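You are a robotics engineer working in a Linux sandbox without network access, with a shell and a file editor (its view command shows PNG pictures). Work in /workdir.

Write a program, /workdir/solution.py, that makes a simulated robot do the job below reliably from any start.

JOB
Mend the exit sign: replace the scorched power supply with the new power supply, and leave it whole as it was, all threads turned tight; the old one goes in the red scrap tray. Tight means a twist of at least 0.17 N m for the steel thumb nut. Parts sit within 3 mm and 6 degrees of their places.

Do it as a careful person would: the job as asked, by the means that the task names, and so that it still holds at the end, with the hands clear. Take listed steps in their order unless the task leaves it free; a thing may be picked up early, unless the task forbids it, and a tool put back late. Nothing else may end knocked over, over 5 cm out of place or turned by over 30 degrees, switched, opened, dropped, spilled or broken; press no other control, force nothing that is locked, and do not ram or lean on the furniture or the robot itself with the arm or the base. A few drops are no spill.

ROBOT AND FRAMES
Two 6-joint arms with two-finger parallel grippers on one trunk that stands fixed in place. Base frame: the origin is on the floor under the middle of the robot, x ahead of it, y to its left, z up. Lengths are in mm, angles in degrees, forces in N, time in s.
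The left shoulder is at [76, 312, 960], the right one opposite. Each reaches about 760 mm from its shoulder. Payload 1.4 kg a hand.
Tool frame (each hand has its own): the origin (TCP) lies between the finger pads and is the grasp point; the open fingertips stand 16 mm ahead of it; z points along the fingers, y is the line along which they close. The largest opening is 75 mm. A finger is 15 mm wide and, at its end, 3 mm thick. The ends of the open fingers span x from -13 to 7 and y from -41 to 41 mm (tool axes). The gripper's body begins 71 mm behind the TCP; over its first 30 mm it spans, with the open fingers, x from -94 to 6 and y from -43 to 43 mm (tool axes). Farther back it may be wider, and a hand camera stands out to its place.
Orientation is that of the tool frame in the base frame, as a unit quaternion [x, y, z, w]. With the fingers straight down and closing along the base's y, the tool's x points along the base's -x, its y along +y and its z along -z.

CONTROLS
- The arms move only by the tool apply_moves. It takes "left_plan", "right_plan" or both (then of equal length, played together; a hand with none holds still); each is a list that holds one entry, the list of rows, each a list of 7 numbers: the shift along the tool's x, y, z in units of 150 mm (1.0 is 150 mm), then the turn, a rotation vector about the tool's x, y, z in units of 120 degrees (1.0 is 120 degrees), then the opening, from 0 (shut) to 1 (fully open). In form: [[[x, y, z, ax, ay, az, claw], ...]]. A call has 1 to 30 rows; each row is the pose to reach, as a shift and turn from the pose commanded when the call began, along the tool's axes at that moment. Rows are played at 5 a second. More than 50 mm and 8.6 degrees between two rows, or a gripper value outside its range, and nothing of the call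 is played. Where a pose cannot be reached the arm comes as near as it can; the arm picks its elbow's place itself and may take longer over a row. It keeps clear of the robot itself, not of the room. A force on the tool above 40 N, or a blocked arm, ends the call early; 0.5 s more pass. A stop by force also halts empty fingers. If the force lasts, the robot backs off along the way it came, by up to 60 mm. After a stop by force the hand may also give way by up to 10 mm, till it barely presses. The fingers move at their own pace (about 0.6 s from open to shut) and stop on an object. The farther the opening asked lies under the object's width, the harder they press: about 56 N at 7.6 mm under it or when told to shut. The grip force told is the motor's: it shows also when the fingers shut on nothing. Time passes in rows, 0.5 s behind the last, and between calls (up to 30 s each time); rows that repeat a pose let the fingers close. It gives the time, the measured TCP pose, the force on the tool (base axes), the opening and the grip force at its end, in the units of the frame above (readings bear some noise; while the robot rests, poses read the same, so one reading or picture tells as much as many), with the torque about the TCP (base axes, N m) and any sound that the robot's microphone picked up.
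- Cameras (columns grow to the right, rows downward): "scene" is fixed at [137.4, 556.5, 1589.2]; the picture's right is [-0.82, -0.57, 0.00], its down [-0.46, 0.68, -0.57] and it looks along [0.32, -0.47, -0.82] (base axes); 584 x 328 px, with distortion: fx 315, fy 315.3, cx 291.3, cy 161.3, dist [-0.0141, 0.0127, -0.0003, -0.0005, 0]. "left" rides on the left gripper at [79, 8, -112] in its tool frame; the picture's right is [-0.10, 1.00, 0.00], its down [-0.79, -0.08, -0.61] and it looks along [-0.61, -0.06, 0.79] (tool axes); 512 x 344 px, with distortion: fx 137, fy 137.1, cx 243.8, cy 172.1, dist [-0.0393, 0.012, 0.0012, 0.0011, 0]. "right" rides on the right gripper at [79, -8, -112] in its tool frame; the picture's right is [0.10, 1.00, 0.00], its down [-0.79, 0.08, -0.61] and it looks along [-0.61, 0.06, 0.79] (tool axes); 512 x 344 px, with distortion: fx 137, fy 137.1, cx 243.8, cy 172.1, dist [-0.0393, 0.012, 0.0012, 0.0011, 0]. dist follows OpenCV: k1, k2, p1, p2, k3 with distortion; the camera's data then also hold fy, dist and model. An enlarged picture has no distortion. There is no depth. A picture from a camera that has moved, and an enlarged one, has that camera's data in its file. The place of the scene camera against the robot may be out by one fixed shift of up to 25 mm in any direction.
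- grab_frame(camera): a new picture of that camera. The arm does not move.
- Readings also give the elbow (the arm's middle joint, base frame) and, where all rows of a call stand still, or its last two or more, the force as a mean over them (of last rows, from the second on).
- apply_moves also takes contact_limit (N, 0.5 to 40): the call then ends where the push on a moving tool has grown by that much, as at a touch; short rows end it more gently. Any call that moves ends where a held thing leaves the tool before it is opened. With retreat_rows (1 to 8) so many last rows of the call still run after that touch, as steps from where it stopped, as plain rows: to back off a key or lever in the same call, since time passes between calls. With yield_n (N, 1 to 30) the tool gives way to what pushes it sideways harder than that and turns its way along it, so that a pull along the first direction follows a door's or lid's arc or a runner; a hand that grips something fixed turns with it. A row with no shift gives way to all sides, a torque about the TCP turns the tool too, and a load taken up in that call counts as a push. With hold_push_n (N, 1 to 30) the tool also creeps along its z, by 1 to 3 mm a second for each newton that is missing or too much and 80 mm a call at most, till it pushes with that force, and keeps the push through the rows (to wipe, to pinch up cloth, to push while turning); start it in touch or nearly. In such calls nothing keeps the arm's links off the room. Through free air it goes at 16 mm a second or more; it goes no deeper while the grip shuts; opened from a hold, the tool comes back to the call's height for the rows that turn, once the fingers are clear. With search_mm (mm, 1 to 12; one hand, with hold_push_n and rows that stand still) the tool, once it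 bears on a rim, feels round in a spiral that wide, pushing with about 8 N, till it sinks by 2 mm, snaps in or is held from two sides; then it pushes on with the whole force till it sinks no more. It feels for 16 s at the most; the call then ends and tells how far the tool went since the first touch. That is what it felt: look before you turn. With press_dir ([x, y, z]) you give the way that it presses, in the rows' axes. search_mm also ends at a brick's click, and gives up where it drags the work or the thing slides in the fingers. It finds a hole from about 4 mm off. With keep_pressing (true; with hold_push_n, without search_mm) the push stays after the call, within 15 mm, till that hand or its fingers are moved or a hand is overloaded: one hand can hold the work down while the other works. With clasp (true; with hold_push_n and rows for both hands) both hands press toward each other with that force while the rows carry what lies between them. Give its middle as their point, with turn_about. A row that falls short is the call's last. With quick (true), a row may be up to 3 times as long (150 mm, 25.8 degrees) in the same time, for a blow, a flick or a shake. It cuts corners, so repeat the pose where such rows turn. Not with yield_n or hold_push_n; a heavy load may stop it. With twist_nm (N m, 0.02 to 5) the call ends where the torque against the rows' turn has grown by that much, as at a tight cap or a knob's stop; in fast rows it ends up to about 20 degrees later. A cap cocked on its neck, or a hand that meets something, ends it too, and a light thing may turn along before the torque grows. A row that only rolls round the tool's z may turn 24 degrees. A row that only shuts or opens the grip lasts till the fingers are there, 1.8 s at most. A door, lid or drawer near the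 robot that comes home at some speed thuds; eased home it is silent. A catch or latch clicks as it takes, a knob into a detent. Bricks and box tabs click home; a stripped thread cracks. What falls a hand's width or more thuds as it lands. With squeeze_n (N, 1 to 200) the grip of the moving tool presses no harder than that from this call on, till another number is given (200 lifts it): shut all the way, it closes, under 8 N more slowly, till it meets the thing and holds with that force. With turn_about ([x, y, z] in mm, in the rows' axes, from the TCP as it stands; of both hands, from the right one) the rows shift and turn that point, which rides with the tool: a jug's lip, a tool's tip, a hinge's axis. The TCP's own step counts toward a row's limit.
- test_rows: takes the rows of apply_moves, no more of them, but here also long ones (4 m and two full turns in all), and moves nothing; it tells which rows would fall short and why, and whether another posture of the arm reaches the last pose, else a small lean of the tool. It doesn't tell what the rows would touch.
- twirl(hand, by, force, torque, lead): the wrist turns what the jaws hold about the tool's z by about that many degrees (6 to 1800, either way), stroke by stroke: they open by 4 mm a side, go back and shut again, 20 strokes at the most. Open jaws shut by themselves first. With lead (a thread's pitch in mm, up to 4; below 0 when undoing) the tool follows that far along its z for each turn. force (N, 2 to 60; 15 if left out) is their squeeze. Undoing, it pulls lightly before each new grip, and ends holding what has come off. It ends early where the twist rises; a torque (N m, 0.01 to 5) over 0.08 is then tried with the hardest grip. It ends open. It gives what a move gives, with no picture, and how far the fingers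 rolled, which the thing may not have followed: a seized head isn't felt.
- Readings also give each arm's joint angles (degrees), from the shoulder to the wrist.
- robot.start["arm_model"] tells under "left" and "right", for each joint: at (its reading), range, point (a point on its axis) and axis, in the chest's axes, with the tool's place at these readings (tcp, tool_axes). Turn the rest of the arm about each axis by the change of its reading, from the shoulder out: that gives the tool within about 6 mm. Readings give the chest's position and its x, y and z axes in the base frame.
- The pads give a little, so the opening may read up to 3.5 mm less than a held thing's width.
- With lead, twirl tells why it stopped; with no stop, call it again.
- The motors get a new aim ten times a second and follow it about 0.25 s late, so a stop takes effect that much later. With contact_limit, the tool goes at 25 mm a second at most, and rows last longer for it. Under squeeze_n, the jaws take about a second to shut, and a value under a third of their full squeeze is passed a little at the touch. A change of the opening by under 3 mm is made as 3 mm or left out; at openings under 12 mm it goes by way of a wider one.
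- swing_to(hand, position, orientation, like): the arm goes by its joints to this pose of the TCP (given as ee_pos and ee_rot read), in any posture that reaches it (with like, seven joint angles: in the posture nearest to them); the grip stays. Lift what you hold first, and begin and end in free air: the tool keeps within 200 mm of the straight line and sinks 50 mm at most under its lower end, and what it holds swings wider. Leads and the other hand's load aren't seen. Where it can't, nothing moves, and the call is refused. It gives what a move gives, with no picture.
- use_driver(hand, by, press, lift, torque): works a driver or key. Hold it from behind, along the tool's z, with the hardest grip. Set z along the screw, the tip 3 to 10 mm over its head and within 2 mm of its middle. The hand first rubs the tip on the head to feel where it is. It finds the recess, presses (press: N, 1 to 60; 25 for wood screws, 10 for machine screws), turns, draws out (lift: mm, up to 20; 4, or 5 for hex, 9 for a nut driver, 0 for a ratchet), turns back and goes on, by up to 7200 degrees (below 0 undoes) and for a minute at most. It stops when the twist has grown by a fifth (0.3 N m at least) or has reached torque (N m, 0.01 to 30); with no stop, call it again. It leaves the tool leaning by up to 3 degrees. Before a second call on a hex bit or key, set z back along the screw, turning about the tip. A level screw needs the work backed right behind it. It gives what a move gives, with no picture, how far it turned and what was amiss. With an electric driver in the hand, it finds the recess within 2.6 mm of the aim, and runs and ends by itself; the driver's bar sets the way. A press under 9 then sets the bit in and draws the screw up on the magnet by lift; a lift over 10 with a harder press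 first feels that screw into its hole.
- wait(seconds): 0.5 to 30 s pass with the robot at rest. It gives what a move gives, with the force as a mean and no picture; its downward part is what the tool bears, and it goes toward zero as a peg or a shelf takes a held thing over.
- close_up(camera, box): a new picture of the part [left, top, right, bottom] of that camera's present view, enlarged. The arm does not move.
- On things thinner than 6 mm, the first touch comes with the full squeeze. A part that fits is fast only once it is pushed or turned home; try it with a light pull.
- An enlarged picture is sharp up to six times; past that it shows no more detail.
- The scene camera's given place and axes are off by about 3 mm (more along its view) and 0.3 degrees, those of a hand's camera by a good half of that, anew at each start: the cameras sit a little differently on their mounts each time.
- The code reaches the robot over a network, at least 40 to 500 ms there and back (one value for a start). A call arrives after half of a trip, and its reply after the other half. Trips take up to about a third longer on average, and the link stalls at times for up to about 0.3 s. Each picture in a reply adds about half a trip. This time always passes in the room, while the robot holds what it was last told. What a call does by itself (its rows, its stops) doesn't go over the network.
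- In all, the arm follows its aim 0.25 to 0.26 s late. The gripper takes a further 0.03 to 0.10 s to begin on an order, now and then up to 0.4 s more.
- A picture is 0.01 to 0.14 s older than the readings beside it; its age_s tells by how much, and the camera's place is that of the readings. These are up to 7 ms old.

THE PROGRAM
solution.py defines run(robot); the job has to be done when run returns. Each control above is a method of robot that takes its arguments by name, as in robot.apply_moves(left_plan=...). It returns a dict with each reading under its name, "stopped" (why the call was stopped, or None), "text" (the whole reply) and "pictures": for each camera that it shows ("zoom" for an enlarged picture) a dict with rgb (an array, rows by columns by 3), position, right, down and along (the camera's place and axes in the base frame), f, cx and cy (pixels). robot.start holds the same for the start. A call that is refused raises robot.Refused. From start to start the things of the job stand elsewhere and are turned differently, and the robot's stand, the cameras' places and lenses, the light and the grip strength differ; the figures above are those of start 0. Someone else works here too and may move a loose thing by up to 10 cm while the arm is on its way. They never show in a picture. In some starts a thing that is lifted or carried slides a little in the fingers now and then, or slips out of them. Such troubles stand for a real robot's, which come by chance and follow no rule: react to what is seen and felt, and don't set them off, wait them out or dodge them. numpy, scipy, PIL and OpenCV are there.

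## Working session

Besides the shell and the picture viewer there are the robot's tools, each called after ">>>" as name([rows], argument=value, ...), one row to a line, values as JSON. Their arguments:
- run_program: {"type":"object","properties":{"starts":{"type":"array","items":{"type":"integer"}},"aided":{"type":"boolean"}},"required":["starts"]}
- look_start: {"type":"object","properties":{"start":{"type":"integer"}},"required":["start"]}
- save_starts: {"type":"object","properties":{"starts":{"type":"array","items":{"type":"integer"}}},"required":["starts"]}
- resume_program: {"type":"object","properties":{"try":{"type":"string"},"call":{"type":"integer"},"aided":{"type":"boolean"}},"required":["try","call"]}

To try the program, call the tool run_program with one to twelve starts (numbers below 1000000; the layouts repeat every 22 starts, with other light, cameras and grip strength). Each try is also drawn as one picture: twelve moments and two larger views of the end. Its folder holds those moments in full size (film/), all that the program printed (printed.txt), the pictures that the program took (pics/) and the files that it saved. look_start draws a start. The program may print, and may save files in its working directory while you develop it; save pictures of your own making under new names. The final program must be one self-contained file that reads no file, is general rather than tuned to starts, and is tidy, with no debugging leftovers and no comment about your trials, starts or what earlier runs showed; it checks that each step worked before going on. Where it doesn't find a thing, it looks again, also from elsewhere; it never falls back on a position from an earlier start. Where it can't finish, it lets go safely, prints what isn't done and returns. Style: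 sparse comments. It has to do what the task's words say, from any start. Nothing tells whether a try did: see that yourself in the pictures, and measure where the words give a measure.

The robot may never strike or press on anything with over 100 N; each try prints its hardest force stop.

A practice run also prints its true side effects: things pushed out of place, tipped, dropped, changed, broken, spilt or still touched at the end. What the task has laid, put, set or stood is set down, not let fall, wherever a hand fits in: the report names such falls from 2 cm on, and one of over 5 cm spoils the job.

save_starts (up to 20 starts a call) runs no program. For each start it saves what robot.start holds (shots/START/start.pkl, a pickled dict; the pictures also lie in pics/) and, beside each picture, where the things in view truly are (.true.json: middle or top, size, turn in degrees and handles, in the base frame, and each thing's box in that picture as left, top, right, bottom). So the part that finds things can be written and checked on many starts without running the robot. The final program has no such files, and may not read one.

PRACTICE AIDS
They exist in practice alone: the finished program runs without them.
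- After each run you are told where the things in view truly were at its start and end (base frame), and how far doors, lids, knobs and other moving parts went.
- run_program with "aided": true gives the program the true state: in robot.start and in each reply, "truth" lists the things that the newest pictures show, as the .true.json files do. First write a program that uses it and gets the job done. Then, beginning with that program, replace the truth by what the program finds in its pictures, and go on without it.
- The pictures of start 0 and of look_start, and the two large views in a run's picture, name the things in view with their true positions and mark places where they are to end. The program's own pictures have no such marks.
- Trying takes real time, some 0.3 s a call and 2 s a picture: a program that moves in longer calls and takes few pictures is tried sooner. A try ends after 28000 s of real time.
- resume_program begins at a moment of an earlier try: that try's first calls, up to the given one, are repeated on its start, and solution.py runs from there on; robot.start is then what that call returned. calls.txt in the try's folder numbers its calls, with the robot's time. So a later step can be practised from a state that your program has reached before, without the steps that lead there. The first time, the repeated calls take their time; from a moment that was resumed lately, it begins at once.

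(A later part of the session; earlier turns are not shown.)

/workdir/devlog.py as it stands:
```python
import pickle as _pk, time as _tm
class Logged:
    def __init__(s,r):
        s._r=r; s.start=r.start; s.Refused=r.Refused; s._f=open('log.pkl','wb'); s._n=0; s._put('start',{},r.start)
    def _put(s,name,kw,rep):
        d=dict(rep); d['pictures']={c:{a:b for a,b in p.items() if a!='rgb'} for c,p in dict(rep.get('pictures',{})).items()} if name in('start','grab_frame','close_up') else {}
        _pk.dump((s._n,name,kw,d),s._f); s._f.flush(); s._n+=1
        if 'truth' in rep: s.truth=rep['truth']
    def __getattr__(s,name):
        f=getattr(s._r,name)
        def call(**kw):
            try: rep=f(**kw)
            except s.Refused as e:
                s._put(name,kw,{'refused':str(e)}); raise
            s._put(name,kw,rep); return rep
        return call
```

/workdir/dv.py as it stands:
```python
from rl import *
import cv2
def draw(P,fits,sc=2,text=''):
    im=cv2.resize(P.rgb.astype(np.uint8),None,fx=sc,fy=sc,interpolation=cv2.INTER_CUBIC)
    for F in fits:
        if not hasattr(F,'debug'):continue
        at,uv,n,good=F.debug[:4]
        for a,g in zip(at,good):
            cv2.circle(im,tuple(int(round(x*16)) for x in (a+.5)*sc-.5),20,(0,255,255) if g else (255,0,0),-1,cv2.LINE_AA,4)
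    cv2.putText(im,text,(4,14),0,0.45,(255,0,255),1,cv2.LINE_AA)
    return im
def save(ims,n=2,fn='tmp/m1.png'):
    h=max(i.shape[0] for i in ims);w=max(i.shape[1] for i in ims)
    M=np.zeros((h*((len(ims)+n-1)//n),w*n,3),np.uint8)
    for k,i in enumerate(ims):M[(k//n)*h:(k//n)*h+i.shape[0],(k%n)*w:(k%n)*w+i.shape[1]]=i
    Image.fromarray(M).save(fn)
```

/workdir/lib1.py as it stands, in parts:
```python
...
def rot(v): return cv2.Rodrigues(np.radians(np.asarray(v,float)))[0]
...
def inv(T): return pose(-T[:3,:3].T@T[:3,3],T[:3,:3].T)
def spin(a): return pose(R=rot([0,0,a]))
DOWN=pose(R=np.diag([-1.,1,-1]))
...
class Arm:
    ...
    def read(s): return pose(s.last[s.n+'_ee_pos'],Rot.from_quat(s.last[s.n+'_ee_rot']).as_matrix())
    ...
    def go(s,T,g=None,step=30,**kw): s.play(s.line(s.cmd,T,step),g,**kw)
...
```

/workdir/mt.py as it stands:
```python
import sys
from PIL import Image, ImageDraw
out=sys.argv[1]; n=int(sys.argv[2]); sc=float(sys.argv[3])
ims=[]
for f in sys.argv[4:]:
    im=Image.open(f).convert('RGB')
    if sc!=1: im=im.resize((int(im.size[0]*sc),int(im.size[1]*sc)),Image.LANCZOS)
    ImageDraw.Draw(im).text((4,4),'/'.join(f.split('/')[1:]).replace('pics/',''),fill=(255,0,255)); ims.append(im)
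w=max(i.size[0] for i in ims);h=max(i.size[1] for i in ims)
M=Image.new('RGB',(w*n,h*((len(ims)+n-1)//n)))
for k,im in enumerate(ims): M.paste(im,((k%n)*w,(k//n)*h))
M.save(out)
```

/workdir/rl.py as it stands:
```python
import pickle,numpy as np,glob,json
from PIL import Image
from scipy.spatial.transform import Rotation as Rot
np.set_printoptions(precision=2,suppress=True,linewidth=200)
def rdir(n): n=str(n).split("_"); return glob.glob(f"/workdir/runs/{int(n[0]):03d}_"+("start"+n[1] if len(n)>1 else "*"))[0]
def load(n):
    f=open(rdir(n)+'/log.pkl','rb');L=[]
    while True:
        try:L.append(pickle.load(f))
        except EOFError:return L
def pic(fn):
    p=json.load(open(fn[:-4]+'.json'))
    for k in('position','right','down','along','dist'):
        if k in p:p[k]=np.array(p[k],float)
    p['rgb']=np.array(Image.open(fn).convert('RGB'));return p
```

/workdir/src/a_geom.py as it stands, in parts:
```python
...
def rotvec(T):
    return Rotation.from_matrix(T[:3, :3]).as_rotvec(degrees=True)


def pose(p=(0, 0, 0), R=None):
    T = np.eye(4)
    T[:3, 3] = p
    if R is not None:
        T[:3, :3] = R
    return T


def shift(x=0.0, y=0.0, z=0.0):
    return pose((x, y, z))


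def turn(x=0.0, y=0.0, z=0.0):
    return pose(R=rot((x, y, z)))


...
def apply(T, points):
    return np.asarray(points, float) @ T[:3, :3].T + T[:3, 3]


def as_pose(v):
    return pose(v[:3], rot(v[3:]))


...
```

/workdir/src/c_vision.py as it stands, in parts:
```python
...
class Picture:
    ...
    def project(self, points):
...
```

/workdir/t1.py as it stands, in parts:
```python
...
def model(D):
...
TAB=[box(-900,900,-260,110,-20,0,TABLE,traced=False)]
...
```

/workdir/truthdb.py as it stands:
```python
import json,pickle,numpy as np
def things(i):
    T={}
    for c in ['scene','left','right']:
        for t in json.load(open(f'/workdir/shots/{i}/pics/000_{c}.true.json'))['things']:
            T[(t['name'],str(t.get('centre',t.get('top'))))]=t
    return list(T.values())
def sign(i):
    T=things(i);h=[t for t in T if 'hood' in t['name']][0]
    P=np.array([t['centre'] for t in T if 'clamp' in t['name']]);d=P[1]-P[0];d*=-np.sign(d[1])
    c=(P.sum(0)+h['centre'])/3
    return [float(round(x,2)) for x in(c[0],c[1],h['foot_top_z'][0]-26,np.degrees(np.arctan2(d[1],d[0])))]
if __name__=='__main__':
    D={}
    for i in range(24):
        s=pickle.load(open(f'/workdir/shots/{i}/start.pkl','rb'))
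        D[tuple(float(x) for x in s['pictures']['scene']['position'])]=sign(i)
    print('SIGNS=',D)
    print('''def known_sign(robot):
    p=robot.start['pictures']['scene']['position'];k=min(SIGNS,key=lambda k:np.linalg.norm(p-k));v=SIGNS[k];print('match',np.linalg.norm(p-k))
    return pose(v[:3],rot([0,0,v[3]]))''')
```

>>> run_program(starts=[3,8,13,18])

```text
start 3: the program ran to its end; ended at 59 s after 50 calls; force stops 0; side effects: none; picture: runs/008_start3/film.png
truly, at the start (base frame, mm): green sign hood middle [484.0, 106.0, 790.0], turned -83.0 degrees; black end clamp middle [470.0, 233.0, 793.0], turned -83.0 degrees; black end clamp middle [499.0, -21.0, 793.0], turned 97.0 degrees; new power supply middle [465.0, 407.0, 758.0], turned 77.0 degrees; steel thumb nut middle [469.0, 239.0, 821.0], turned -83.0 degrees; steel thumb nut middle [500.0, -27.0, 821.0], turned -83.0 degrees; scrap tray top [601.0, -185.0, 750.0], turned -77.0 degrees; blue plug lead middle [315.0, 522.0, 749.0]; blue barrel plug middle [405.0, 499.0, 753.0], turned -83.0 degrees; red plug lead middle [302.0, 636.0, 749.0]; blue barrel plug middle [397.0, 565.0, 753.0], turned -83.0 degrees; red barrel plug middle [392.0, 613.0, 753.0], turned -83.0 degrees; red barrel plug middle [384.0, 679.0, 753.0], turned -83.0 degrees; red scrap tray middle [601.0, -185.0, 761.0], turned -77.0 degrees
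truly, at the end (base frame, mm): green sign hood middle [484.0, 106.0, 790.0], turned -83.0 degrees; black end clamp middle [470.0, 233.0, 793.0], turned -83.0 degrees; black end clamp middle [499.0, -21.0, 793.0], turned 97.0 degrees; new power supply middle [465.0, 407.0, 758.0], turned 77.0 degrees; steel thumb nut middle [469.0, 239.0, 821.0], turned -83.0 degrees; steel thumb nut middle [500.0, -27.0, 821.0], turned -83.0 degrees; blue plug lead middle [315.0, 522.0, 749.0]; blue barrel plug middle [405.0, 499.0, 753.0], turned -83.0 degrees; red plug lead middle [302.0, 636.0, 749.0]; blue barrel plug middle [397.0, 565.0, 753.0], turned -83.0 degrees; red barrel plug middle [392.0, 613.0, 753.0], turned -83.0 degrees; red barrel plug middle [384.0, 679.0, 753.0], turned -83.0 degrees; exit sign leaflet middle [633.0, 208.0, 895.0], turned -84.0 degrees
match 0.0
 t 12.6 pos [468.2 205.9 894.2] q [ 12.98  18.01 105.68  26.8   89.78  -0.74] lag [-0.13  0.5  -0.93 -0.05 -0.1   0.19] F [-3.6, 0.3, 0.1] T [0.01, 0.03, 0.0] w 75.0 0.0 
 t 14.0 pos [469.7 238.9 865.7] q [  8.02  18.96 111.76  18.94  87.61  -4.54] lag [-0.16  0.65  0.14 -0.33 -0.43 -0.34] F [0.2, -0.9, 1.4] T [0.02, 0.06, 0.07] w 75.0 0.0 
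 t 16.3 pos [467.5 238.6 862.2] q [  2.89  26.98  98.93  40.49  63.   -62.4 ] lag [-0.13  0.61 -0.64  0.3  -0.12 -0.1 ] F [-5.4, -0.2, -0.2] T [0.02, -0.03, -0.01] w 75.0 0.0 
 t 19.9 pos [469.3 239.6 862.9] q [ 13.08  23.47 104.72  30.65 112.08  45.1 ] lag [ 0.17  0.61 -0.54  0.62  0.35  0.56] F [-0.5, 1.6, 0.1] T [0.02, -0.02, -0.06] w 75.0 0.1 
 t 22.6 pos [470.  238.5 874.1] q [-3.23 34.05 88.39 57.3  75.34 87.62] lag [-0.22  0.61 -0.12  0.29 -0.33  0.37] F [1.8, -0.7, 0.3] T [0.01, -0.04, -0.01] w 75.0 0.1 
 t 24.5 pos [481.6 137.1 873. ] q [10.25 41.27 76.73 60.94 75.08 91.56] lag [ 0.16  0.5  -0.38  0.42 -0.07  0.43] F [-1.5, 0.8, -0.3] T [0.01, 0.01, -0.02] w 75.0 0.0 
 t 28.1 pos [481.  138.  856.2] q [ 22.31  25.03 106.85  14.46  95.37   7.48] lag [ 0.19 -0.93  0.6  -0.68 -0.22 -0.08] F [2.7, -1.3, -0.4] T [0.04, 0.03, 0.04] w 75.0 0.1 
 t 43.6 pos [494.9   7.2 900.4] q [35.94 42.59 66.63 40.73 94.47  8.51] lag [-0.    0.61 -0.16 -0.07  0.22 -0.32] F [-1.1, -0.9, -0.3] T [0.04, 0.06, 0.0] w 74.6 0.0 
 t 45.0 pos [498.8 -28.  854.7] q [32.3  41.79 78.23 30.98 92.97  5.38] lag [ 0.04 -0.9   0.35 -0.33 -0.07 -0.32] F [3.8, 3.2, -0.4] T [-0.05, 0.02, -0.08] w 74.6 0.1 
 t 47.4 pos [499.1 -26.1 865.8] q [ 28.    47.4   64.81  48.44  66.47 -49.37] lag [-0.18  0.63 -0.1  -0.06 -0.23 -0.32] F [2.6, 1.5, 0.8] T [0.0, 0.04, 0.0] w 74.6 0.1 
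 t 51.0 pos [499.2 -27.5 864.6] q [ 36.11  49.03  61.96  52.1  115.41  55.45] lag [ 0.04  0.93 -0.95  0.65  0.14  0.47] F [-0.9, -1.7, 0.2] T [0.02, -0.01, 0.08] w 74.6 0.0 
 t 53.7 pos [497.6 -27.8 864.2] q [ 22.69  56.69  50.77  70.53  75.91 101.16] lag [-0.2  -0.82  0.27 -0.37 -0.63  0.2 ] F [8.4, 3.5, -0.2] T [-0.12, 0.0, 0.04] w 74.6 0.1 
 t 55.3 pos [498.   44.1 876.4] q [ 29.57  74.85  12.9   85.98  75.55 101.78] lag [ 3.3   1.14  0.    2.09 -0.26 -0.04] F [0.1, 0.9, -0.9] T [0.05, -0.15, 0.03] w 74.6 0.0 
 t 56.5 pos [492.   36.7 865.3] q [30.18 72.79 18.3  83.41 79.34 93.21] lag [ 12.86  26.2  -54.48  -0.1   20.04 -79.55] F [-1.5, 0.1, -0.3] T [0.06, -0.11, -0.03] w 74.6 0.0

start 8: the program ran to its end; ended at 71 s after 50 calls; force stops 0; side effects: none; picture: runs/008_start8/film.png
truly, at the start (base frame, mm): green sign hood middle [490.0, 25.0, 783.0], turned -88.0 degrees; black end clamp middle [486.0, 152.0, 786.0], turned -88.0 degrees; black end clamp middle [495.0, -103.0, 786.0], turned 92.0 degrees; new power supply middle [473.0, 255.0, 751.0], turned 179.0 degrees; steel thumb nut middle [485.0, 158.0, 814.0], turned -88.0 degrees; steel thumb nut middle [495.0, -109.0, 814.0], turned -88.0 degrees; scrap tray top [456.0, -286.0, 743.0], turned -110.0 degrees; blue plug lead middle [354.0, 452.0, 742.0]; red plug lead middle [351.0, 568.0, 742.0]; blue barrel plug middle [442.0, 423.0, 746.0], turned -88.0 degrees; blue barrel plug middle [440.0, 489.0, 746.0], turned -88.0 degrees; red barrel plug middle [438.0, 537.0, 746.0], turned -88.0 degrees; red scrap tray middle [456.0, -286.0, 754.0], turned -110.0 degrees; red barrel plug middle [436.0, 603.0, 746.0], turned -88.0 degrees; exit sign leaflet middle [640.0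, 65.0, 888.0], turned -91.0 degrees
truly, at the end (base frame, mm): green sign hood middle [490.0, 25.0, 783.0], turned -88.0 degrees; black end clamp middle [486.0, 152.0, 786.0], turned -88.0 degrees; black end clamp middle [495.0, -103.0, 786.0], turned 92.0 degrees; new power supply middle [473.0, 255.0, 751.0], turned 179.0 degrees; steel thumb nut middle [485.0, 158.0, 814.0], turned -88.0 degrees; steel thumb nut middle [495.0, -109.0, 814.0], turned -88.0 degrees; scrap tray top [456.0, -286.0, 743.0], turned -110.0 degrees; blue plug lead middle [354.0, 452.0, 742.0]; red plug lead middle [351.0, 568.0, 742.0]; blue barrel plug middle [442.0, 423.0, 746.0], turned -88.0 degrees; blue barrel plug middle [440.0, 489.0, 746.0], turned -88.0 degrees; red barrel plug middle [438.0, 537.0, 746.0], turned -88.0 degrees; red scrap tray middle [456.0, -286.0, 754.0], turned -110.0 degrees; red barrel plug middle [436.0, 603.0, 746.0], turned -88.0 degrees; exit sign leaflet middle [640.0, 65.0, 888.0], turned -91.0 degrees
match 0.0
 t 14.8 pos [484.7 123.1 891.6] q [23.04 26.34 94.7  28.97 92.37  4.43] lag [-0.24  0.52 -0.17 -0.27  0.04 -0.24] F [-0.2, -0.7, -0.1] T [-0.01, 0.0, 0.01] w 74.6 0.1 
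 t 16.6 pos [486.7 156.7 860. ] q [ 18.8   26.35 102.64  20.32  90.85   0.8 ] lag [-0.37  0.69  0.21 -0.21 -0.63 -0.41] F [-0.6, -0.2, 1.6] T [0.02, 0.03, 0.05] w 74.6 0.0 
 t 19.2 pos [484.3 158.6 855.9] q [ 13.56  33.19  91.    39.13  64.85 -55.26] lag [-0.15  0.65 -0.6   0.32 -0.38 -0.58] F [-6.6, 0.5, -0.9] T [0.05, -0.06, 0.07] w 74.6 0.1 
 t 23.1 pos [484.9 159.9 856.3] q [ 22.9   32.17  92.74  36.48 113.91  50.67] lag [ 0.21  0.62 -0.46  0.18  0.31  0.52] F [-3.0, 1.8, -1.8] T [-0.02, 0.01, -0.04] w 74.6 0.1 
 t 26.1 pos [488.5 157.7 869.8] q [ 7.64 39.94 79.65 58.26 75.52 94.  ] lag [-0.22  0.42  0.79 -0.26 -0.47  0.61] F [-2.9, 0.5, 0.7] T [0.07, 0.01, -0.01] w 74.6 0.1 
 t 28.5 pos [489.5  55.9 867.9] q [19.73 50.32 61.98 65.48 75.16 97.1 ] lag [ 0.13  0.7  -0.38  0.06 -0.05  0.04] F [-5.4, 1.8, -0.7] T [-0.01, -0.06, -0.03] w 74.6 0.1 
 t 32.4 pos [488.7  55.6 849.4] q [31.32 34.16 94.15 18.4  97.85 11.42] lag [ 0.01 -0.83  0.63 -0.78 -0.24 -0.4 ] F [3.2, -2.1, -0.6] T [0.01, 0.06, 0.06] w 74.6 0.1 
 t 50.2 pos [492.2 -74.  892. ] q [28.08 32.19 85.69 32.07 92.83  5.47] lag [-0.15  0.52 -0.18 -0.16  0.13 -0.35] F [2.0, 1.5, 1.8] T [-0.05, 0.02, -0.07] w 75.0 0.1 
 t 52.0 pos [ 495.2 -109.1  854.7] q [23.87 32.37 94.26 23.52 91.02  1.88] lag [-0.02 -0.07  0.34 -0.4  -0.11 -0.3 ] F [-0.6, 0.2, 0.5] T [-0.03, 0.02, -0.04] w 75.0 0.1 
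 t 54.6 pos [ 493.7 -109.1  856.3] q [ 19.2   38.4   82.44  41.69  65.15 -53.82] lag [-0.14  0.76 -0.79  0.46 -0.23 -0.32] F [-5.9, -1.2, -0.1] T [-0.01, -0.04, -0.06] w 75.0 0.1 
 t 58.6 pos [ 494.3 -109.5  856.9] q [ 28.1   38.1   82.82  40.97 114.21  52.23] lag [ 0.1   0.63 -0.38  0.04  0.34  0.04] F [-5.0, -3.4, -0.3] T [0.02, 0.0, 0.04] w 75.0 0.1 
 t 61.5 pos [ 495.3 -108.3  865.5] q [13.58 45.64 70.83 61.37 75.44 96.42] lag [-0.21  0.35 -0.17  0.29 -0.34  0.15] F [1.2, 0.7, 0.9] T [-0.02, -0.01, 0.04] w 75.0 0.0 
 t 63.9 pos [491.3  -6.3 867.9] q [24.95 59.36 45.14 73.12 75.27 98.28] lag [ 0.06  0.67 -0.36 -0.07 -0.12 -0.01] F [-8.3, -4.6, -0.7] T [0.03, -0.09, 0.02] w 75.0 0.1 
 t 67.9 pos [491.6  -6.4 848.2] q [35.73 40.22 84.2  22.38 97.79 11.7 ] lag [ 0.17 -1.07  0.86 -0.8   0.12 -0.26] F [3.6, 2.2, 0.3] T [-0.02, 0.01, 0.01] w 75.0 0.0

start 13: the program ran to its end; ended at 77 s after 50 calls; force stops 0; side effects: none; picture: runs/008_start13/film.png
truly, at the start (base frame, mm): green sign hood middle [490.0, -260.0, 791.0], turned -131.0 degrees; black end clamp middle [574.0, -163.0, 793.0], turned -131.0 degrees; black end clamp middle [407.0, -357.0, 793.0], turned 49.0 degrees; new power supply middle [403.0, -126.0, 759.0], turned 169.0 degrees; steel thumb nut middle [578.0, -159.0, 821.0], turned -131.0 degrees; steel thumb nut middle [403.0, -362.0, 821.0], turned -131.0 degrees; scrap tray top [223.0, -408.0, 751.0], turned -112.0 degrees; red scrap tray middle [223.0, -408.0, 762.0], turned -112.0 degrees; exit sign leaflet middle [635.0, -309.0, 896.0], turned -130.0 degrees
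truly, at the end (base frame, mm): green sign hood middle [490.0, -260.0, 791.0], turned -131.0 degrees; black end clamp middle [574.0, -163.0, 793.0], turned -131.0 degrees; black end clamp middle [407.0, -357.0, 793.0], turned 49.0 degrees; new power supply middle [403.0, -126.0, 759.0], turned 169.0 degrees; steel thumb nut middle [578.0, -159.0, 821.0], turned -131.0 degrees; steel thumb nut middle [403.0, -362.0, 821.0], turned -131.0 degrees; scrap tray top [223.0, -408.0, 751.0], turned -112.0 degrees; red scrap tray middle [223.0, -408.0, 762.0], turned -112.0 degrees; exit sign leaflet middle [635.0, -309.0, 896.0], turned -130.0 degrees
tch 0.0
 t 15.6 pos [457.9 -66.5 888.6] q [ 42.08  68.91  17.43  75.75  83.82 -16.77] lag [  1.06   3.32   0.   -13.22  -2.24   1.38] F [-0.4, 0.9, 0.6] T [-0.03, 0.0, 0.04] w 75.0 0.0 
 t 17.6 pos [477.8 -36.4 853.1] q [ 38.25  61.92  39.3   61.69  82.81 -20.6 ] lag [  1.88  22.39 -40.     7.07  -2.71   2.51] F [3.7, -3.7, 1.4] T [0.06, 0.03, 0.05] w 75.0 0.1 
 t 20.0 pos [472.6 -33.5 851.9] q [ 36.65  72.05  19.35  78.13  72.48 -43.48] lag [  1.09   2.58  -0.    -0.45  -9.61 -25.65] F [-0.8, 1.1, -0.9] T [-0.01, -0.01, 0.03] w 75.0 0.1 
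 t 24.1 pos [472.7 -31.5 851.3] q [ 43.22  65.62  33.51  71.52 114.72  45.52] lag [  0.36   1.91   0.   -17.19  -7.97 -14.99] F [-1.6, 2.7, -0.6] T [-0.03, 0.01, -0.06] w 75.0 0.0 
 t 25.9 pos [473.4 -32.  855.1] q [ 43.2   76.63  10.09  83.49 114.76  45.77] lag [ -6.96   2.48   0.     8.15 -26.24  22.24] F [-0.9, -0.3, 0.5] T [-0.02, 0.03, -0.05] w 75.0 0.1 
 t 28.5 pos [391.  -37.4 779.7] q [ 51.34  60.44  60.17  57.1  117.21  46.42] lag [ -6.95  15.47 -40.    30.42 -29.66  21.33] F [3.8, -5.1, -1.1] T [-0.01, 0.08, -0.01] w 75.0 0.0 
 t 32.8 pos [398.1 -36.  772.2] q [ 52.41  39.75 111.93  -6.03  98.41 -62.61] lag [ -3.3   29.26 -80.    50.79 -14.79  51.88] F [1.4, -2.4, -0.5] T [0.03, 0.02, 0.06] w 75.0 0.0 
 t 53.7 pos [ 420.1 -334.6  896.6] q [ -3.44   6.8  118.79  26.2   98.46  15.29] lag [-0.09  0.55 -0.5  -0.72  0.05 -0.28] F [-3.0, 0.5, -1.2] T [0.01, 0.04, -0.01] w 74.5 0.1 
 t 55.8 pos [ 404.  -362.   864.7] q [ -8.53   6.83 127.14  16.69  96.4   10.79] lag [-0.11  0.03  0.7  -0.83 -0.39 -0.28] F [-0.2, 0.7, 0.9] T [-0.01, 0.03, -0.05] w 74.5 0.0 
 t 58.7 pos [ 402.2 -360.7  862.8] q [-15.66  10.73 121.78  26.88  67.74 -45.61] lag [-0.22  0.45 -0.38  0.25 -0.31 -0.45] F [0.7, 0.9, -0.4] T [0.0, 0.02, -0.04] w 74.5 0.0 
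 t 63.0 pos [ 400.9 -362.1  862.5] q [ -3.55  14.22 116.71  36.14 117.22  63.92] lag [ 0.22  0.7  -0.79  0.51  0.27  0.4 ] F [-2.3, 0.2, -0.6] T [-0.02, -0.02, 0.06] w 74.5 0.0 
 t 66.2 pos [ 403.2 -361.5  874.1] q [-23.88  16.11 114.98  45.69  75.76 101.54] lag [-0.21  0.2   0.43 -0.5  -0.44  0.49] F [-1.2, 0.1, 1.5] T [-0.04, 0.04, 0.02] w 74.5 0.0 
 t 68.9 pos [ 468.4 -284.3  873.9] q [ -9.35  26.61 100.27  48.65  75.71 106.85] lag [ 0.26  0.67 -0.53 -0.06 -0.06  0.34] F [-4.2, 0.7, 0.8] T [0.01, -0.04, 0.03] w 74.5 0.0 
 t 73.3 pos [ 469.8 -283.7  858.6] q [  5.88  17.96 116.12  14.46 104.75  22.83] lag [ 0.26 -0.47 -0.   -0.07  0.28 -0.29] F [2.8, 0.2, 0.2] T [0.04, 0.02, 0.01] w 74.5 0.0

start 18: the program ran to its end; ended at 65 s after 50 calls; force stops 0; side effects: none; picture: runs/008_start18/film.png
truly, at the start (base frame, mm): green sign hood middle [527.0, 93.0, 774.0], turned -88.0 degrees; black end clamp middle [522.0, 220.0, 777.0], turned -88.0 degrees; black end clamp middle [532.0, -35.0, 777.0], turned 92.0 degrees; new power supply middle [608.0, 331.0, 742.0], turned -102.0 degrees; steel thumb nut middle [522.0, 226.0, 805.0], turned -88.0 degrees; steel thumb nut middle [532.0, -41.0, 805.0], turned -88.0 degrees; scrap tray top [492.0, -184.0, 734.0], turned -78.0 degrees; blue plug lead middle [390.0, 520.0, 733.0]; red scrap tray middle [492.0, -184.0, 745.0], turned -78.0 degrees; red plug lead middle [386.0, 635.0, 733.0]; blue barrel plug middle [478.0, 490.0, 737.0], turned -88.0 degrees; blue barrel plug middle [475.0, 556.0, 737.0], turned -88.0 degrees; red barrel plug middle [474.0, 605.0, 737.0], turned -88.0 degrees; red barrel plug middle [471.0, 671.0, 737.0], turned -88.0 degrees; exit sign leaflet middle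 [671.0, 51.0, 879.0], turned -85.0 degrees
truly, at the end (base frame, mm): green sign hood middle [527.0, 93.0, 774.0], turned -88.0 degrees; black end clamp middle [522.0, 220.0, 777.0], turned -88.0 degrees; black end clamp middle [532.0, -35.0, 777.0], turned 92.0 degrees; new power supply middle [608.0, 331.0, 742.0], turned -102.0 degrees; steel thumb nut middle [522.0, 226.0, 805.0], turned -88.0 degrees; steel thumb nut middle [532.0, -41.0, 805.0], turned -88.0 degrees; scrap tray top [492.0, -184.0, 734.0], turned -78.0 degrees; blue plug lead middle [390.0, 520.0, 733.0]; exit sign leaflet middle [671.0, 51.0, 879.0], turned -85.0 degrees; red plug lead middle [386.0, 635.0, 733.0]; blue barrel plug middle [478.0, 490.0, 737.0], turned -88.0 degrees; blue barrel plug middle [475.0, 556.0, 737.0], turned -88.0 degrees; red barrel plug middle [474.0, 605.0, 737.0], turned -88.0 degrees; red barrel plug middle [471.0, 671.0, 737.0], turned -88.0 degrees; red scrap tray middle [492.0, -184.0, 745.0], turned -78.0 degrees
match 0.0
 t 14.1 pos [523.1 191.1 882.9] q [12.86 29.99 91.34 28.4  87.68 -4.75] lag [-0.29  0.4  -0.06  0.02 -0.26  0.26] F [1.7, 0.0, 1.8] T [0.0, 0.06, -0.07] w 74.8 0.1 
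 t 15.7 pos [522.8 225.2 851.5] q [ 8.32 31.07 97.32 21.42 85.46 -7.99] lag [-0.2   0.71  0.31 -0.47 -0.26 -0.37] F [3.2, -0.9, 0.3] T [0.03, 0.02, 0.06] w 74.8 0.1 
 t 18.2 pos [521.1 225.9 846.9] q [  4.08  40.69  80.3   47.    62.54 -65.56] lag [-0.19  0.42 -0.25  0.07 -0.33 -0.39] F [-4.4, 0.3, -0.4] T [0.03, -0.04, 0.03] w 74.8 0.0 
 t 22.0 pos [521.5 228.1 847.2] q [ 12.66  34.8   91.19  31.28 110.37  40.63] lag [ 0.29  0.69 -0.7   0.59  0.42  0.47] F [-2.7, 0.6, 0.9] T [-0.03, 0.0, -0.05] w 74.8 0.0 
 t 24.8 pos [521.  226.4 858.4] q [-1.34 48.8  66.78 65.17 75.39 85.45] lag [-0.13  0.72 -0.39  0.04 -0.35  0.17] F [-4.5, 0.6, -0.9] T [-0.01, -0.06, -0.04] w 74.8 0.1 
 t 27.0 pos [526.7 124.  859.3] q [10.82 56.68 52.16 70.9  75.11 88.08] lag [ 0.14  1.   -0.87  0.61 -0.1   0.07] F [-5.7, 1.8, -0.4] T [0.0, -0.03, 0.0] w 74.8 0.0 
 t 30.8 pos [526.3 125.9 838.8] q [20.98 35.62 94.53 15.83 92.25  2.84] lag [ 0.29 -1.02  0.55 -0.46 -0.23  0.04] F [5.3, -2.3, -0.3] T [0.03, 0.08, 0.03] w 74.8 0.1 
 t 47.7 pos [529.   -5.7 883.8] q [32.89 48.89 59.47 41.44 94.98  9.07] lag [-0.18  1.07 -1.26  0.8   0.23  0.02] F [-7.4, -3.8, -1.0] T [0.07, -0.02, 0.0] w 74.8 0.0 
 t 49.3 pos [530.3 -40.8 837.8] q [29.54 47.91 71.44 31.68 93.88  6.39] lag [-0.23 -0.87  0.13 -0.1  -0.35 -0.26] F [4.5, 1.6, -1.3] T [-0.05, 0.06, -0.05] w 74.8 0.0 
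 t 51.8 pos [532.4 -39.1 849.5] q [ 25.17  54.01  56.64  49.33  66.85 -47.98] lag [-0.23  0.5   0.    0.07 -0.16 -0.28] F [-7.6, -3.4, -0.3] T [-0.05, -0.06, -0.03] w 74.8 0.2 
 t 55.6 pos [533.8 -41.3 849.8] q [ 32.71  57.17  50.3   56.01 115.48  56.51] lag [ 0.18  0.59 -0.09  0.21  0.36  0.49] F [-5.3, -4.0, -0.4] T [0.03, 0.01, 0.03] w 74.8 0.1 
 t 58.4 pos [529.2 -41.1 848.7] q [ 19.99  64.74  39.03  73.98  75.68 102.6 ] lag [-0.21 -0.96  0.62 -0.74 -0.31  0.37] F [-6.4, -1.9, -2.2] T [-0.09, -0.09, 0.05] w 74.8 0.1 
 t 60.2 pos [533.9  -7.  859.7] q [ 23.15  74.98  16.44  83.62  75.53 103.31] lag [ 6.49  1.46 -0.    0.2  -0.17 -0.47] F [-2.7, -0.7, 1.2] T [0.07, -0.13, 0.04] w 74.8 0.1 
 t 61.7 pos [527.8 -10.  847.9] q [24.09 74.47 18.89 81.81 79.42 94.74] lag [ 15.37 -16.45  34.09 -46.59  20.36 -80.49] F [-0.2, 0.7, -0.4] T [0.04, 0.01, -0.03] w 74.8 0.0
```

```bash
cd /workdir; python3 mt.py tmp/m1.png 6 0.6 $(ls runs/008_start8/pics/*.png | grep -v 000_) $(ls runs/008_start18/pics/*.png | grep -v 000_ | tail -14)
```

```text
(no output)
```

View /workdir/tmp/m1.png

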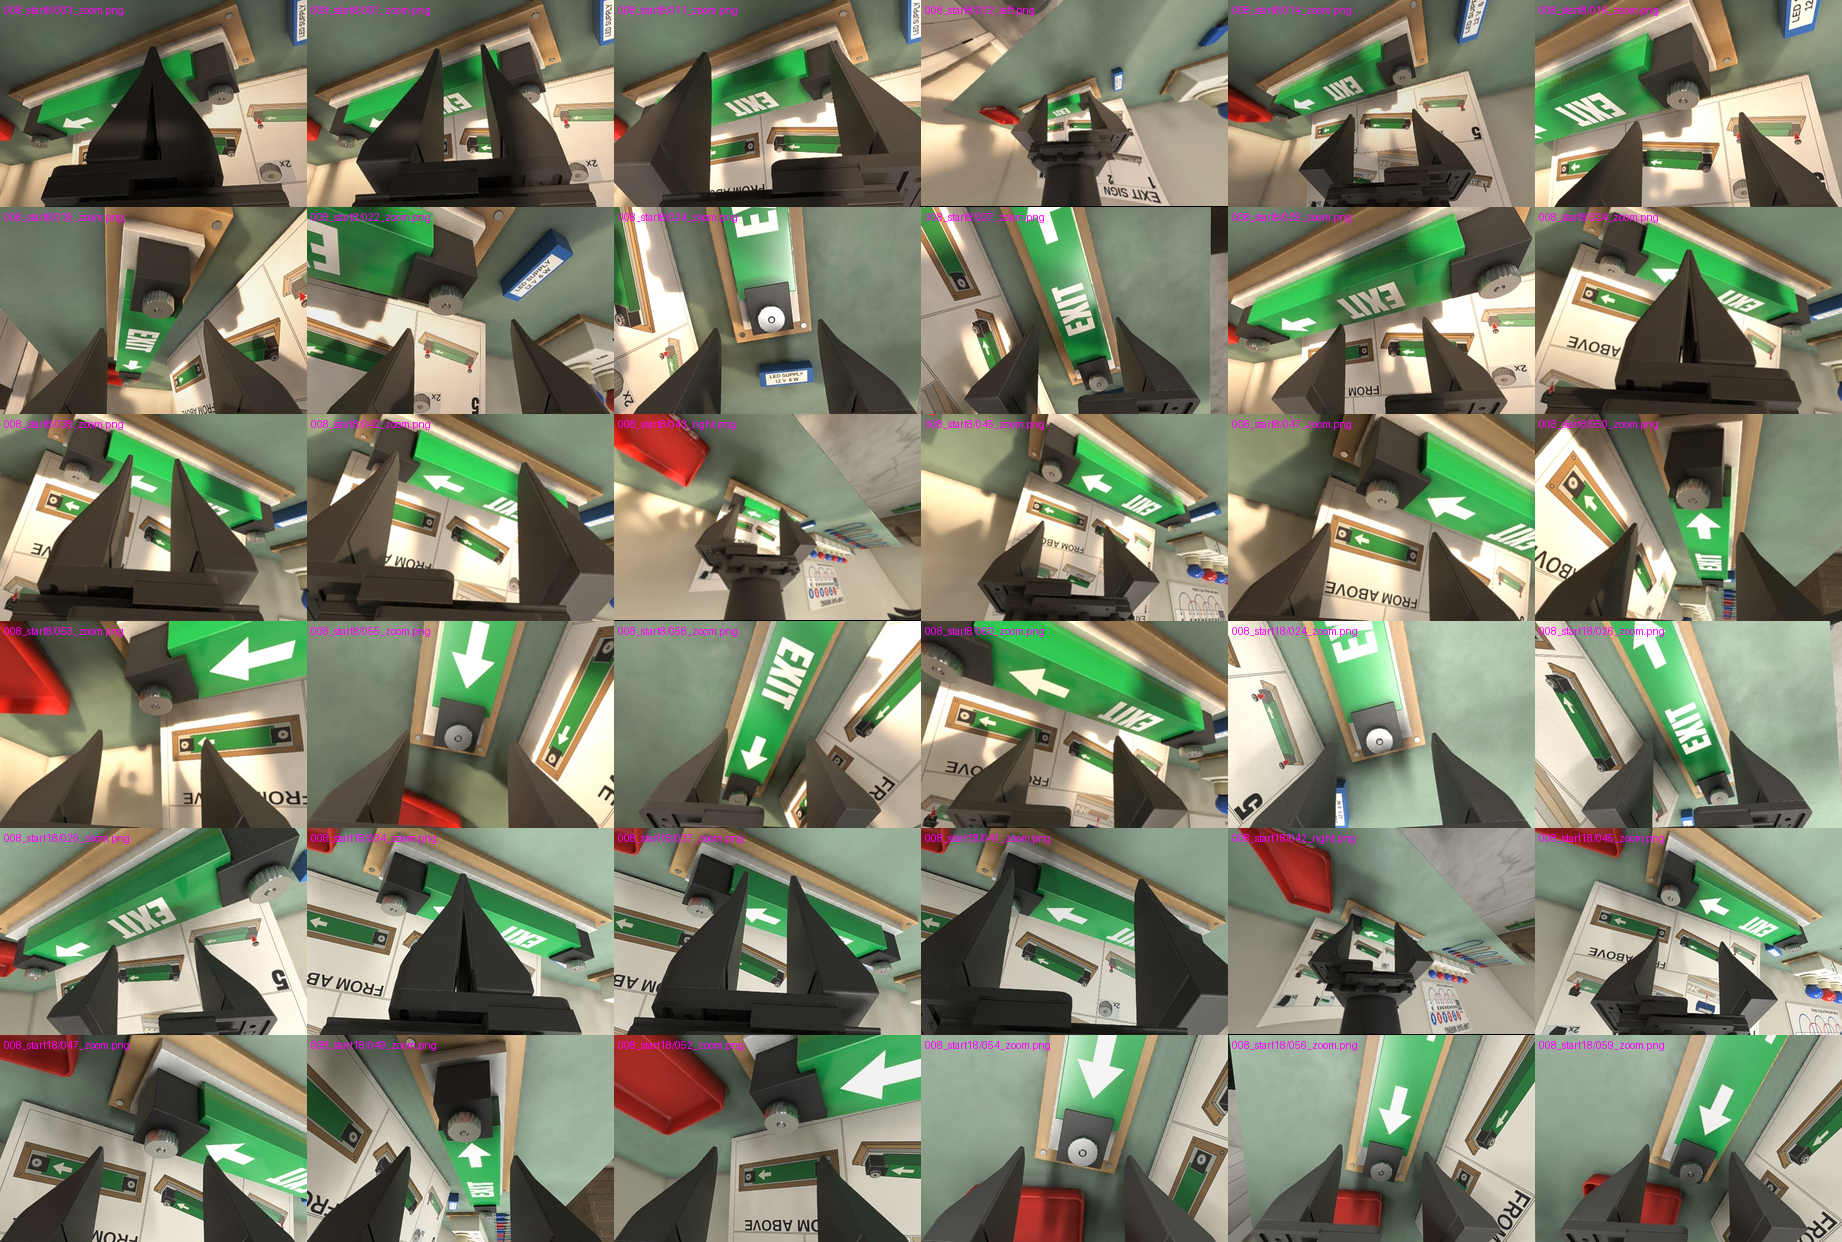

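```bash
cd /workdir
cat > cal1.py <<'E'
exec(open('t1.py').read().split("if __name__")[0])
import truthdb,sys
from scipy.optimize import least_squares
items=[]
for st in (3,8,13,18):
    v=truthdb.sign(st);S=pose(v[:3])@turn(z=v[3])
    for fn in sorted(glob.glob(f'runs/008_start{st}/pics/*zoom.png')):
        P=Picture(pic(fn));items.append([fn,P,inv(P.given)@S,None])
def fitall(D,first):
    M=model(D)
    for it in items:
        fn,P,T0,F=it;piv=shift(*apply(inv(T0),[0,-10,140]))
        it[3]=Fit(P,M,T0,[10,10,10,4,4,4],[(TAB,T0)],reaches=(30,20,12,8,4,2) if first else (4,3,2),pivot=piv,begin=None if first else F.T)
keys=[k for k in D if k not in('hx','bev','sz')]
def calib(D):
    use=[it for it in items if it[3].share>0.45]
    def res(Dv,poses):
        M=model({**D,**dict(zip(keys,Dv))});out=[]
        for it,T in zip(use,poses):
            P,F=it[1],it[3];at,uv,n,good,err,edges,tags=F.debug
            sel=np.abs(err)<3.5;tg=tags[sel]
            X=np.array([M[int(t[0])].corners[int(t[1])]*(1-t[5])+M[int(t[0])].corners[int(t[2])]*t[5] for t in tg])
            if not hasattr(F,'off'):F.off=edges[0][sel]-X
            out.append(((uv[sel]-P.project(apply(T,X+F.off)))*n[sel]).sum(1))
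        return out
    x=np.array([D[k] for k in keys],float);poses=[it[3].T for it in use]
    for _ in range(5):
        r=res(x,poses);Jd=[res(x+0.01*e,poses) for e in np.eye(len(x))];Jp=[res(x,[T@as_pose(0.01*e) for T in poses]) for e in np.eye(6)]
        H=np.eye(len(x))*1.0;g=np.zeros(len(x));keep=[]
        for i in range(len(use)):
            w=1/(1+(r[i]/0.7)**2);A=np.array([(j[i]-r[i])/.01 for j in Jd]).T;B=np.array([(j[i]-r[i])/.01 for j in Jp]).T
            BB=np.linalg.inv((B.T*w)@B);AB=(A.T*w)@B
            H+=(A.T*w)@A-AB@BB@AB.T;g+=(A.T*w)@r[i]-AB@BB@((B.T*w)@r[i]);keep.append((BB,AB,(B.T*w)@r[i]))
        dx=-np.linalg.solve(H,g);x+=dx
        poses=[T@as_pose(-BB@(b+AB.T@dx)) for T,(BB,AB,b) in zip(poses,keep)]
    print(len(use),np.median(np.abs(np.concatenate(r))))
    return {**D,**{k:round(float(v),2) for k,v in zip(keys,x)}}
fitall(D,True)
for k in range(4):
    D=calib(D);print(D);fitall(D,k==1)
for fn,P,T0,F in items:
    C=inv(F.T);C0=inv(T0);tcp=[0,-3,137]
    print(fn[9:-9].replace('pics/',''),'%.2f'%F.share,apply(C,tcp)-apply(C0,tcp),rotvec(C@T0))
E
python3 cal1.py | awk 'NR<=8 || NR%2==0'
```

```text
77 0.1942869120100044
{'bx': 174.61, 'by': 49.5, 'bz': 12.4, 'ax': 154.77, 'ay': 33.81, 'az': 26.47, 'hx': 115, 'hy': 27.76, 'hz': 62.51, 'c0': 105.27, 'c1': 116.44, 'c2': 150.97, 'cy': 20.92, 'cz': 67.19, 'nr': 12.09, 'nz': 82.11, 'sx': 165.01, 'sy': 40.02, 'sr': 3.26, 'sz': 1, 'e0': -62.53, 'ty': 18.1, 'i0': -25.19, 'i1': -17.76, 'a0': 42.92, 'a1': 67.98, 'a2': 93.61, 'aw': 6.7, 'ah': 18.88, 'bev': 0.6, 'st': 134.08}
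79 0.1938271004188818
{'bx': 174.6, 'by': 49.51, 'bz': 12.43, 'ax': 154.84, 'ay': 33.8, 'az': 26.51, 'hx': 115, 'hy': 27.76, 'hz': 62.54, 'c0': 105.27, 'c1': 116.21, 'c2': 150.96, 'cy': 20.92, 'cz': 67.21, 'nr': 12.1, 'nz': 82.11, 'sx': 165.0, 'sy': 40.04, 'sr': 3.25, 'sz': 1, 'e0': -62.54, 'ty': 18.11, 'i0': -25.22, 'i1': -17.8, 'a0': 42.92, 'a1': 67.98, 'a2': 93.62, 'aw': 6.69, 'ah': 18.89, 'bev': 0.6, 'st': 134.06}
77 0.19007923084229467
{'bx': 174.61, 'by': 49.51, 'bz': 12.45, 'ax': 154.85, 'ay': 33.81, 'az': 26.5, 'hx': 115, 'hy': 27.76, 'hz': 62.56, 'c0': 105.26, 'c1': 116.19, 'c2': 150.96, 'cy': 20.92, 'cz': 67.22, 'nr': 12.08, 'nz': 82.14, 'sx': 165.01, 'sy': 40.04, 'sr': 3.24, 'sz': 1, 'e0': -62.52, 'ty': 18.13, 'i0': -25.21, 'i1': -17.79, 'a0': 42.92, 'a1': 67.98, 'a2': 93.62, 'aw': 6.69, 'ah': 18.88, 'bev': 0.6, 'st': 134.06}
78 0.19212630033010702
{'bx': 174.6, 'by': 49.52, 'bz': 12.47, 'ax': 154.85, 'ay': 33.8, 'az': 26.52, 'hx': 115, 'hy': 27.77, 'hz': 62.59, 'c0': 105.26, 'c1': 116.19, 'c2': 150.97, 'cy': 20.93, 'cz': 67.24, 'nr': 12.1, 'nz': 82.15, 'sx': 165.01, 'sy': 40.05, 'sr': 3.23, 'sz': 1, 'e0': -62.51, 'ty': 18.14, 'i0': -25.21, 'i1': -17.8, 'a0': 42.92, 'a1': 67.98, 'a2': 93.62, 'aw': 6.69, 'ah': 18.88, 'bev': 0.6, 'st': 134.05}
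start3/007 0.84 [-4.68  0.23  0.5 ] [ 0.17  0.2  -0.03]
start3/014 0.86 [-2.29 -1.79  0.44] [-0.15  0.19 -0.33]
start3/018 0.89 [-1.1   1.07  0.84] [-0.28  0.39 -0.15]
start3/023 0.97 [ 0.31 -2.34  0.74] [ 0.03  0.22 -0.18]
start3/028 0.92 [-5.18 -0.57 -0.9 ] [-0.09  0.4   0.01]
start3/036 0.82 [ 9.97  1.28 -3.16] [-2.35 -0.38  0.83]
start3/043 0.93 [ 7.83  0.19 -5.01] [-2.62 -0.41  1.37]
start3/048 0.87 [ 5.83  0.31 -2.41] [-2.08  0.23  0.9 ]
start3/053 0.99 [ 6.21 -1.83 -0.72] [-2.18  0.85  0.55]
start3/058 0.67 [ 4.67 -9.4  -2.67] [-2.21  0.68  1.04]
start8/007 0.44 [ 0.33  1.02 -3.68] [-5.08  0.52  1.86]
start8/014 0.89 [-9.71 -1.36 -8.91] [-4.53 -0.33  1.13]
start8/019 0.89 [-7.39 -1.32 -4.99] [-4.89 -0.17  1.64]
start8/024 0.94 [-3.6   0.55 -0.57] [-4.1  -0.69  2.07]
start8/029 0.54 [ 2.2  -1.73 -9.01] [-3.36  0.87  1.57]
start8/038 0.75 [-2.69  1.97  4.36] [ 2.63 -1.76  1.07]
start8/045 0.89 [-4.5  -0.61  5.02] [ 2.44 -1.98  0.9 ]
start8/050 0.84 [-4.43 -0.11  2.83] [ 3.28 -2.14  1.17]
start8/055 1.00 [-1.38 -1.73 -0.88] [ 2.83 -2.15  1.96]
start8/060 0.95 [-2.39 -0.49  4.53] [ 2.75 -2.    0.48]
start13/007 0.82 [-6.8  -2.68 -5.36] [-0.38  3.43 -3.47]
start13/014 0.64 [-6.23 -1.1  -3.44] [-1.11  3.5  -3.36]
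start13/019 0.83 [-3.39  0.35 -6.2 ] [ 0.27  2.98 -4.03]
start13/024 1.00 [-2.54 -6.96 -1.75] [-2.66  2.61 -3.3 ]
start13/029 0.52 [-4.39  2.14  0.98] [-0.83  4.47 -2.99]
start13/038 0.75 [-2.4   0.37  3.25] [2.21 3.18 3.25]
start13/045 0.85 [-0.02  2.16  6.4 ] [2.78 2.16 3.51]
start13/050 0.87 [-1.43  4.38  7.02] [4.83 2.6  3.09]
start13/055 0.96 [ 5.05 -1.33  3.91] [4.58 2.78 3.01]
start13/060 0.90 [0.88 1.16 7.67] [2.77 2.08 3.16]
start18/007 0.81 [-8.2   0.53 -2.15] [-1.36  3.33 -2.99]
start18/014 0.84 [-5.11 -1.35 -4.52] [-1.72  3.76 -2.72]
start18/019 0.83 [-2.46  3.   -2.68] [-0.59  2.36 -2.87]
start18/024 0.97 [ 4.19 -4.06 -0.55] [-1.75  1.12 -3.77]
start18/029 0.95 [-9.4   0.11 -6.36] [-1.44  4.37 -2.12]
start18/037 0.84 [ 8.76  5.08 -6.09] [-1.26 -2.78  0.14]
start18/045 0.96 [ 4.8   2.58 -7.47] [-1.89 -2.57  0.24]
start18/049 0.91 [ 1.73  1.22 -6.57] [-1.85 -2.76  0.28]
start18/054 0.99 [ 4.84 -2.67 -7.99] [-1.71 -2.2   0.67]
start18/059 0.83 [ 8.63 -9.43 -9.83] [-2.03 -2.29  0.44]
```

```bash
cd /workdir
cat lib1.py devlog.py > solution.py; cat >> solution.py <<'E'
def run(robot):
    robot=Logged(robot)
    Ar={n:Arm(robot,n) for n in('left','right')}
    def shot(name,z,d):
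        p0=robot.start['pictures'][name];c=np.array([p0['cx'],p0['cy']])+d
        w=np.array([256,172])/z;robot.close_up(camera=name,box=[int(x) for x in(*(c-w),*(c+w))])
    for name,s in(('left',1),('right',-1)):
        A=Ar[name]
        for g in (0,0.33,0.66,1):
            A.go(pose((290,s*300,1000))@DOWN@pose(R=rot([0,-45,0])),g=g);A.last=robot.wait(seconds=1);shot(name,3.2,(0,15))
    if robot.start['left_ee_pos'][0]<243.6:
        Ar['right'].go(pose((330,-110,980))@spin(90)@DOWN@pose(R=rot([0,-60,0])),g=1)
        for yaw in(0,-90):
            Ar['left'].go(pose((330,40,900))@spin(yaw)@DOWN,g=0 if yaw==0 else 1);robot.wait(seconds=1)
            robot.grab_frame(camera='right');shot('right',4,(0,-25))
E
```

```text
(no output)
```

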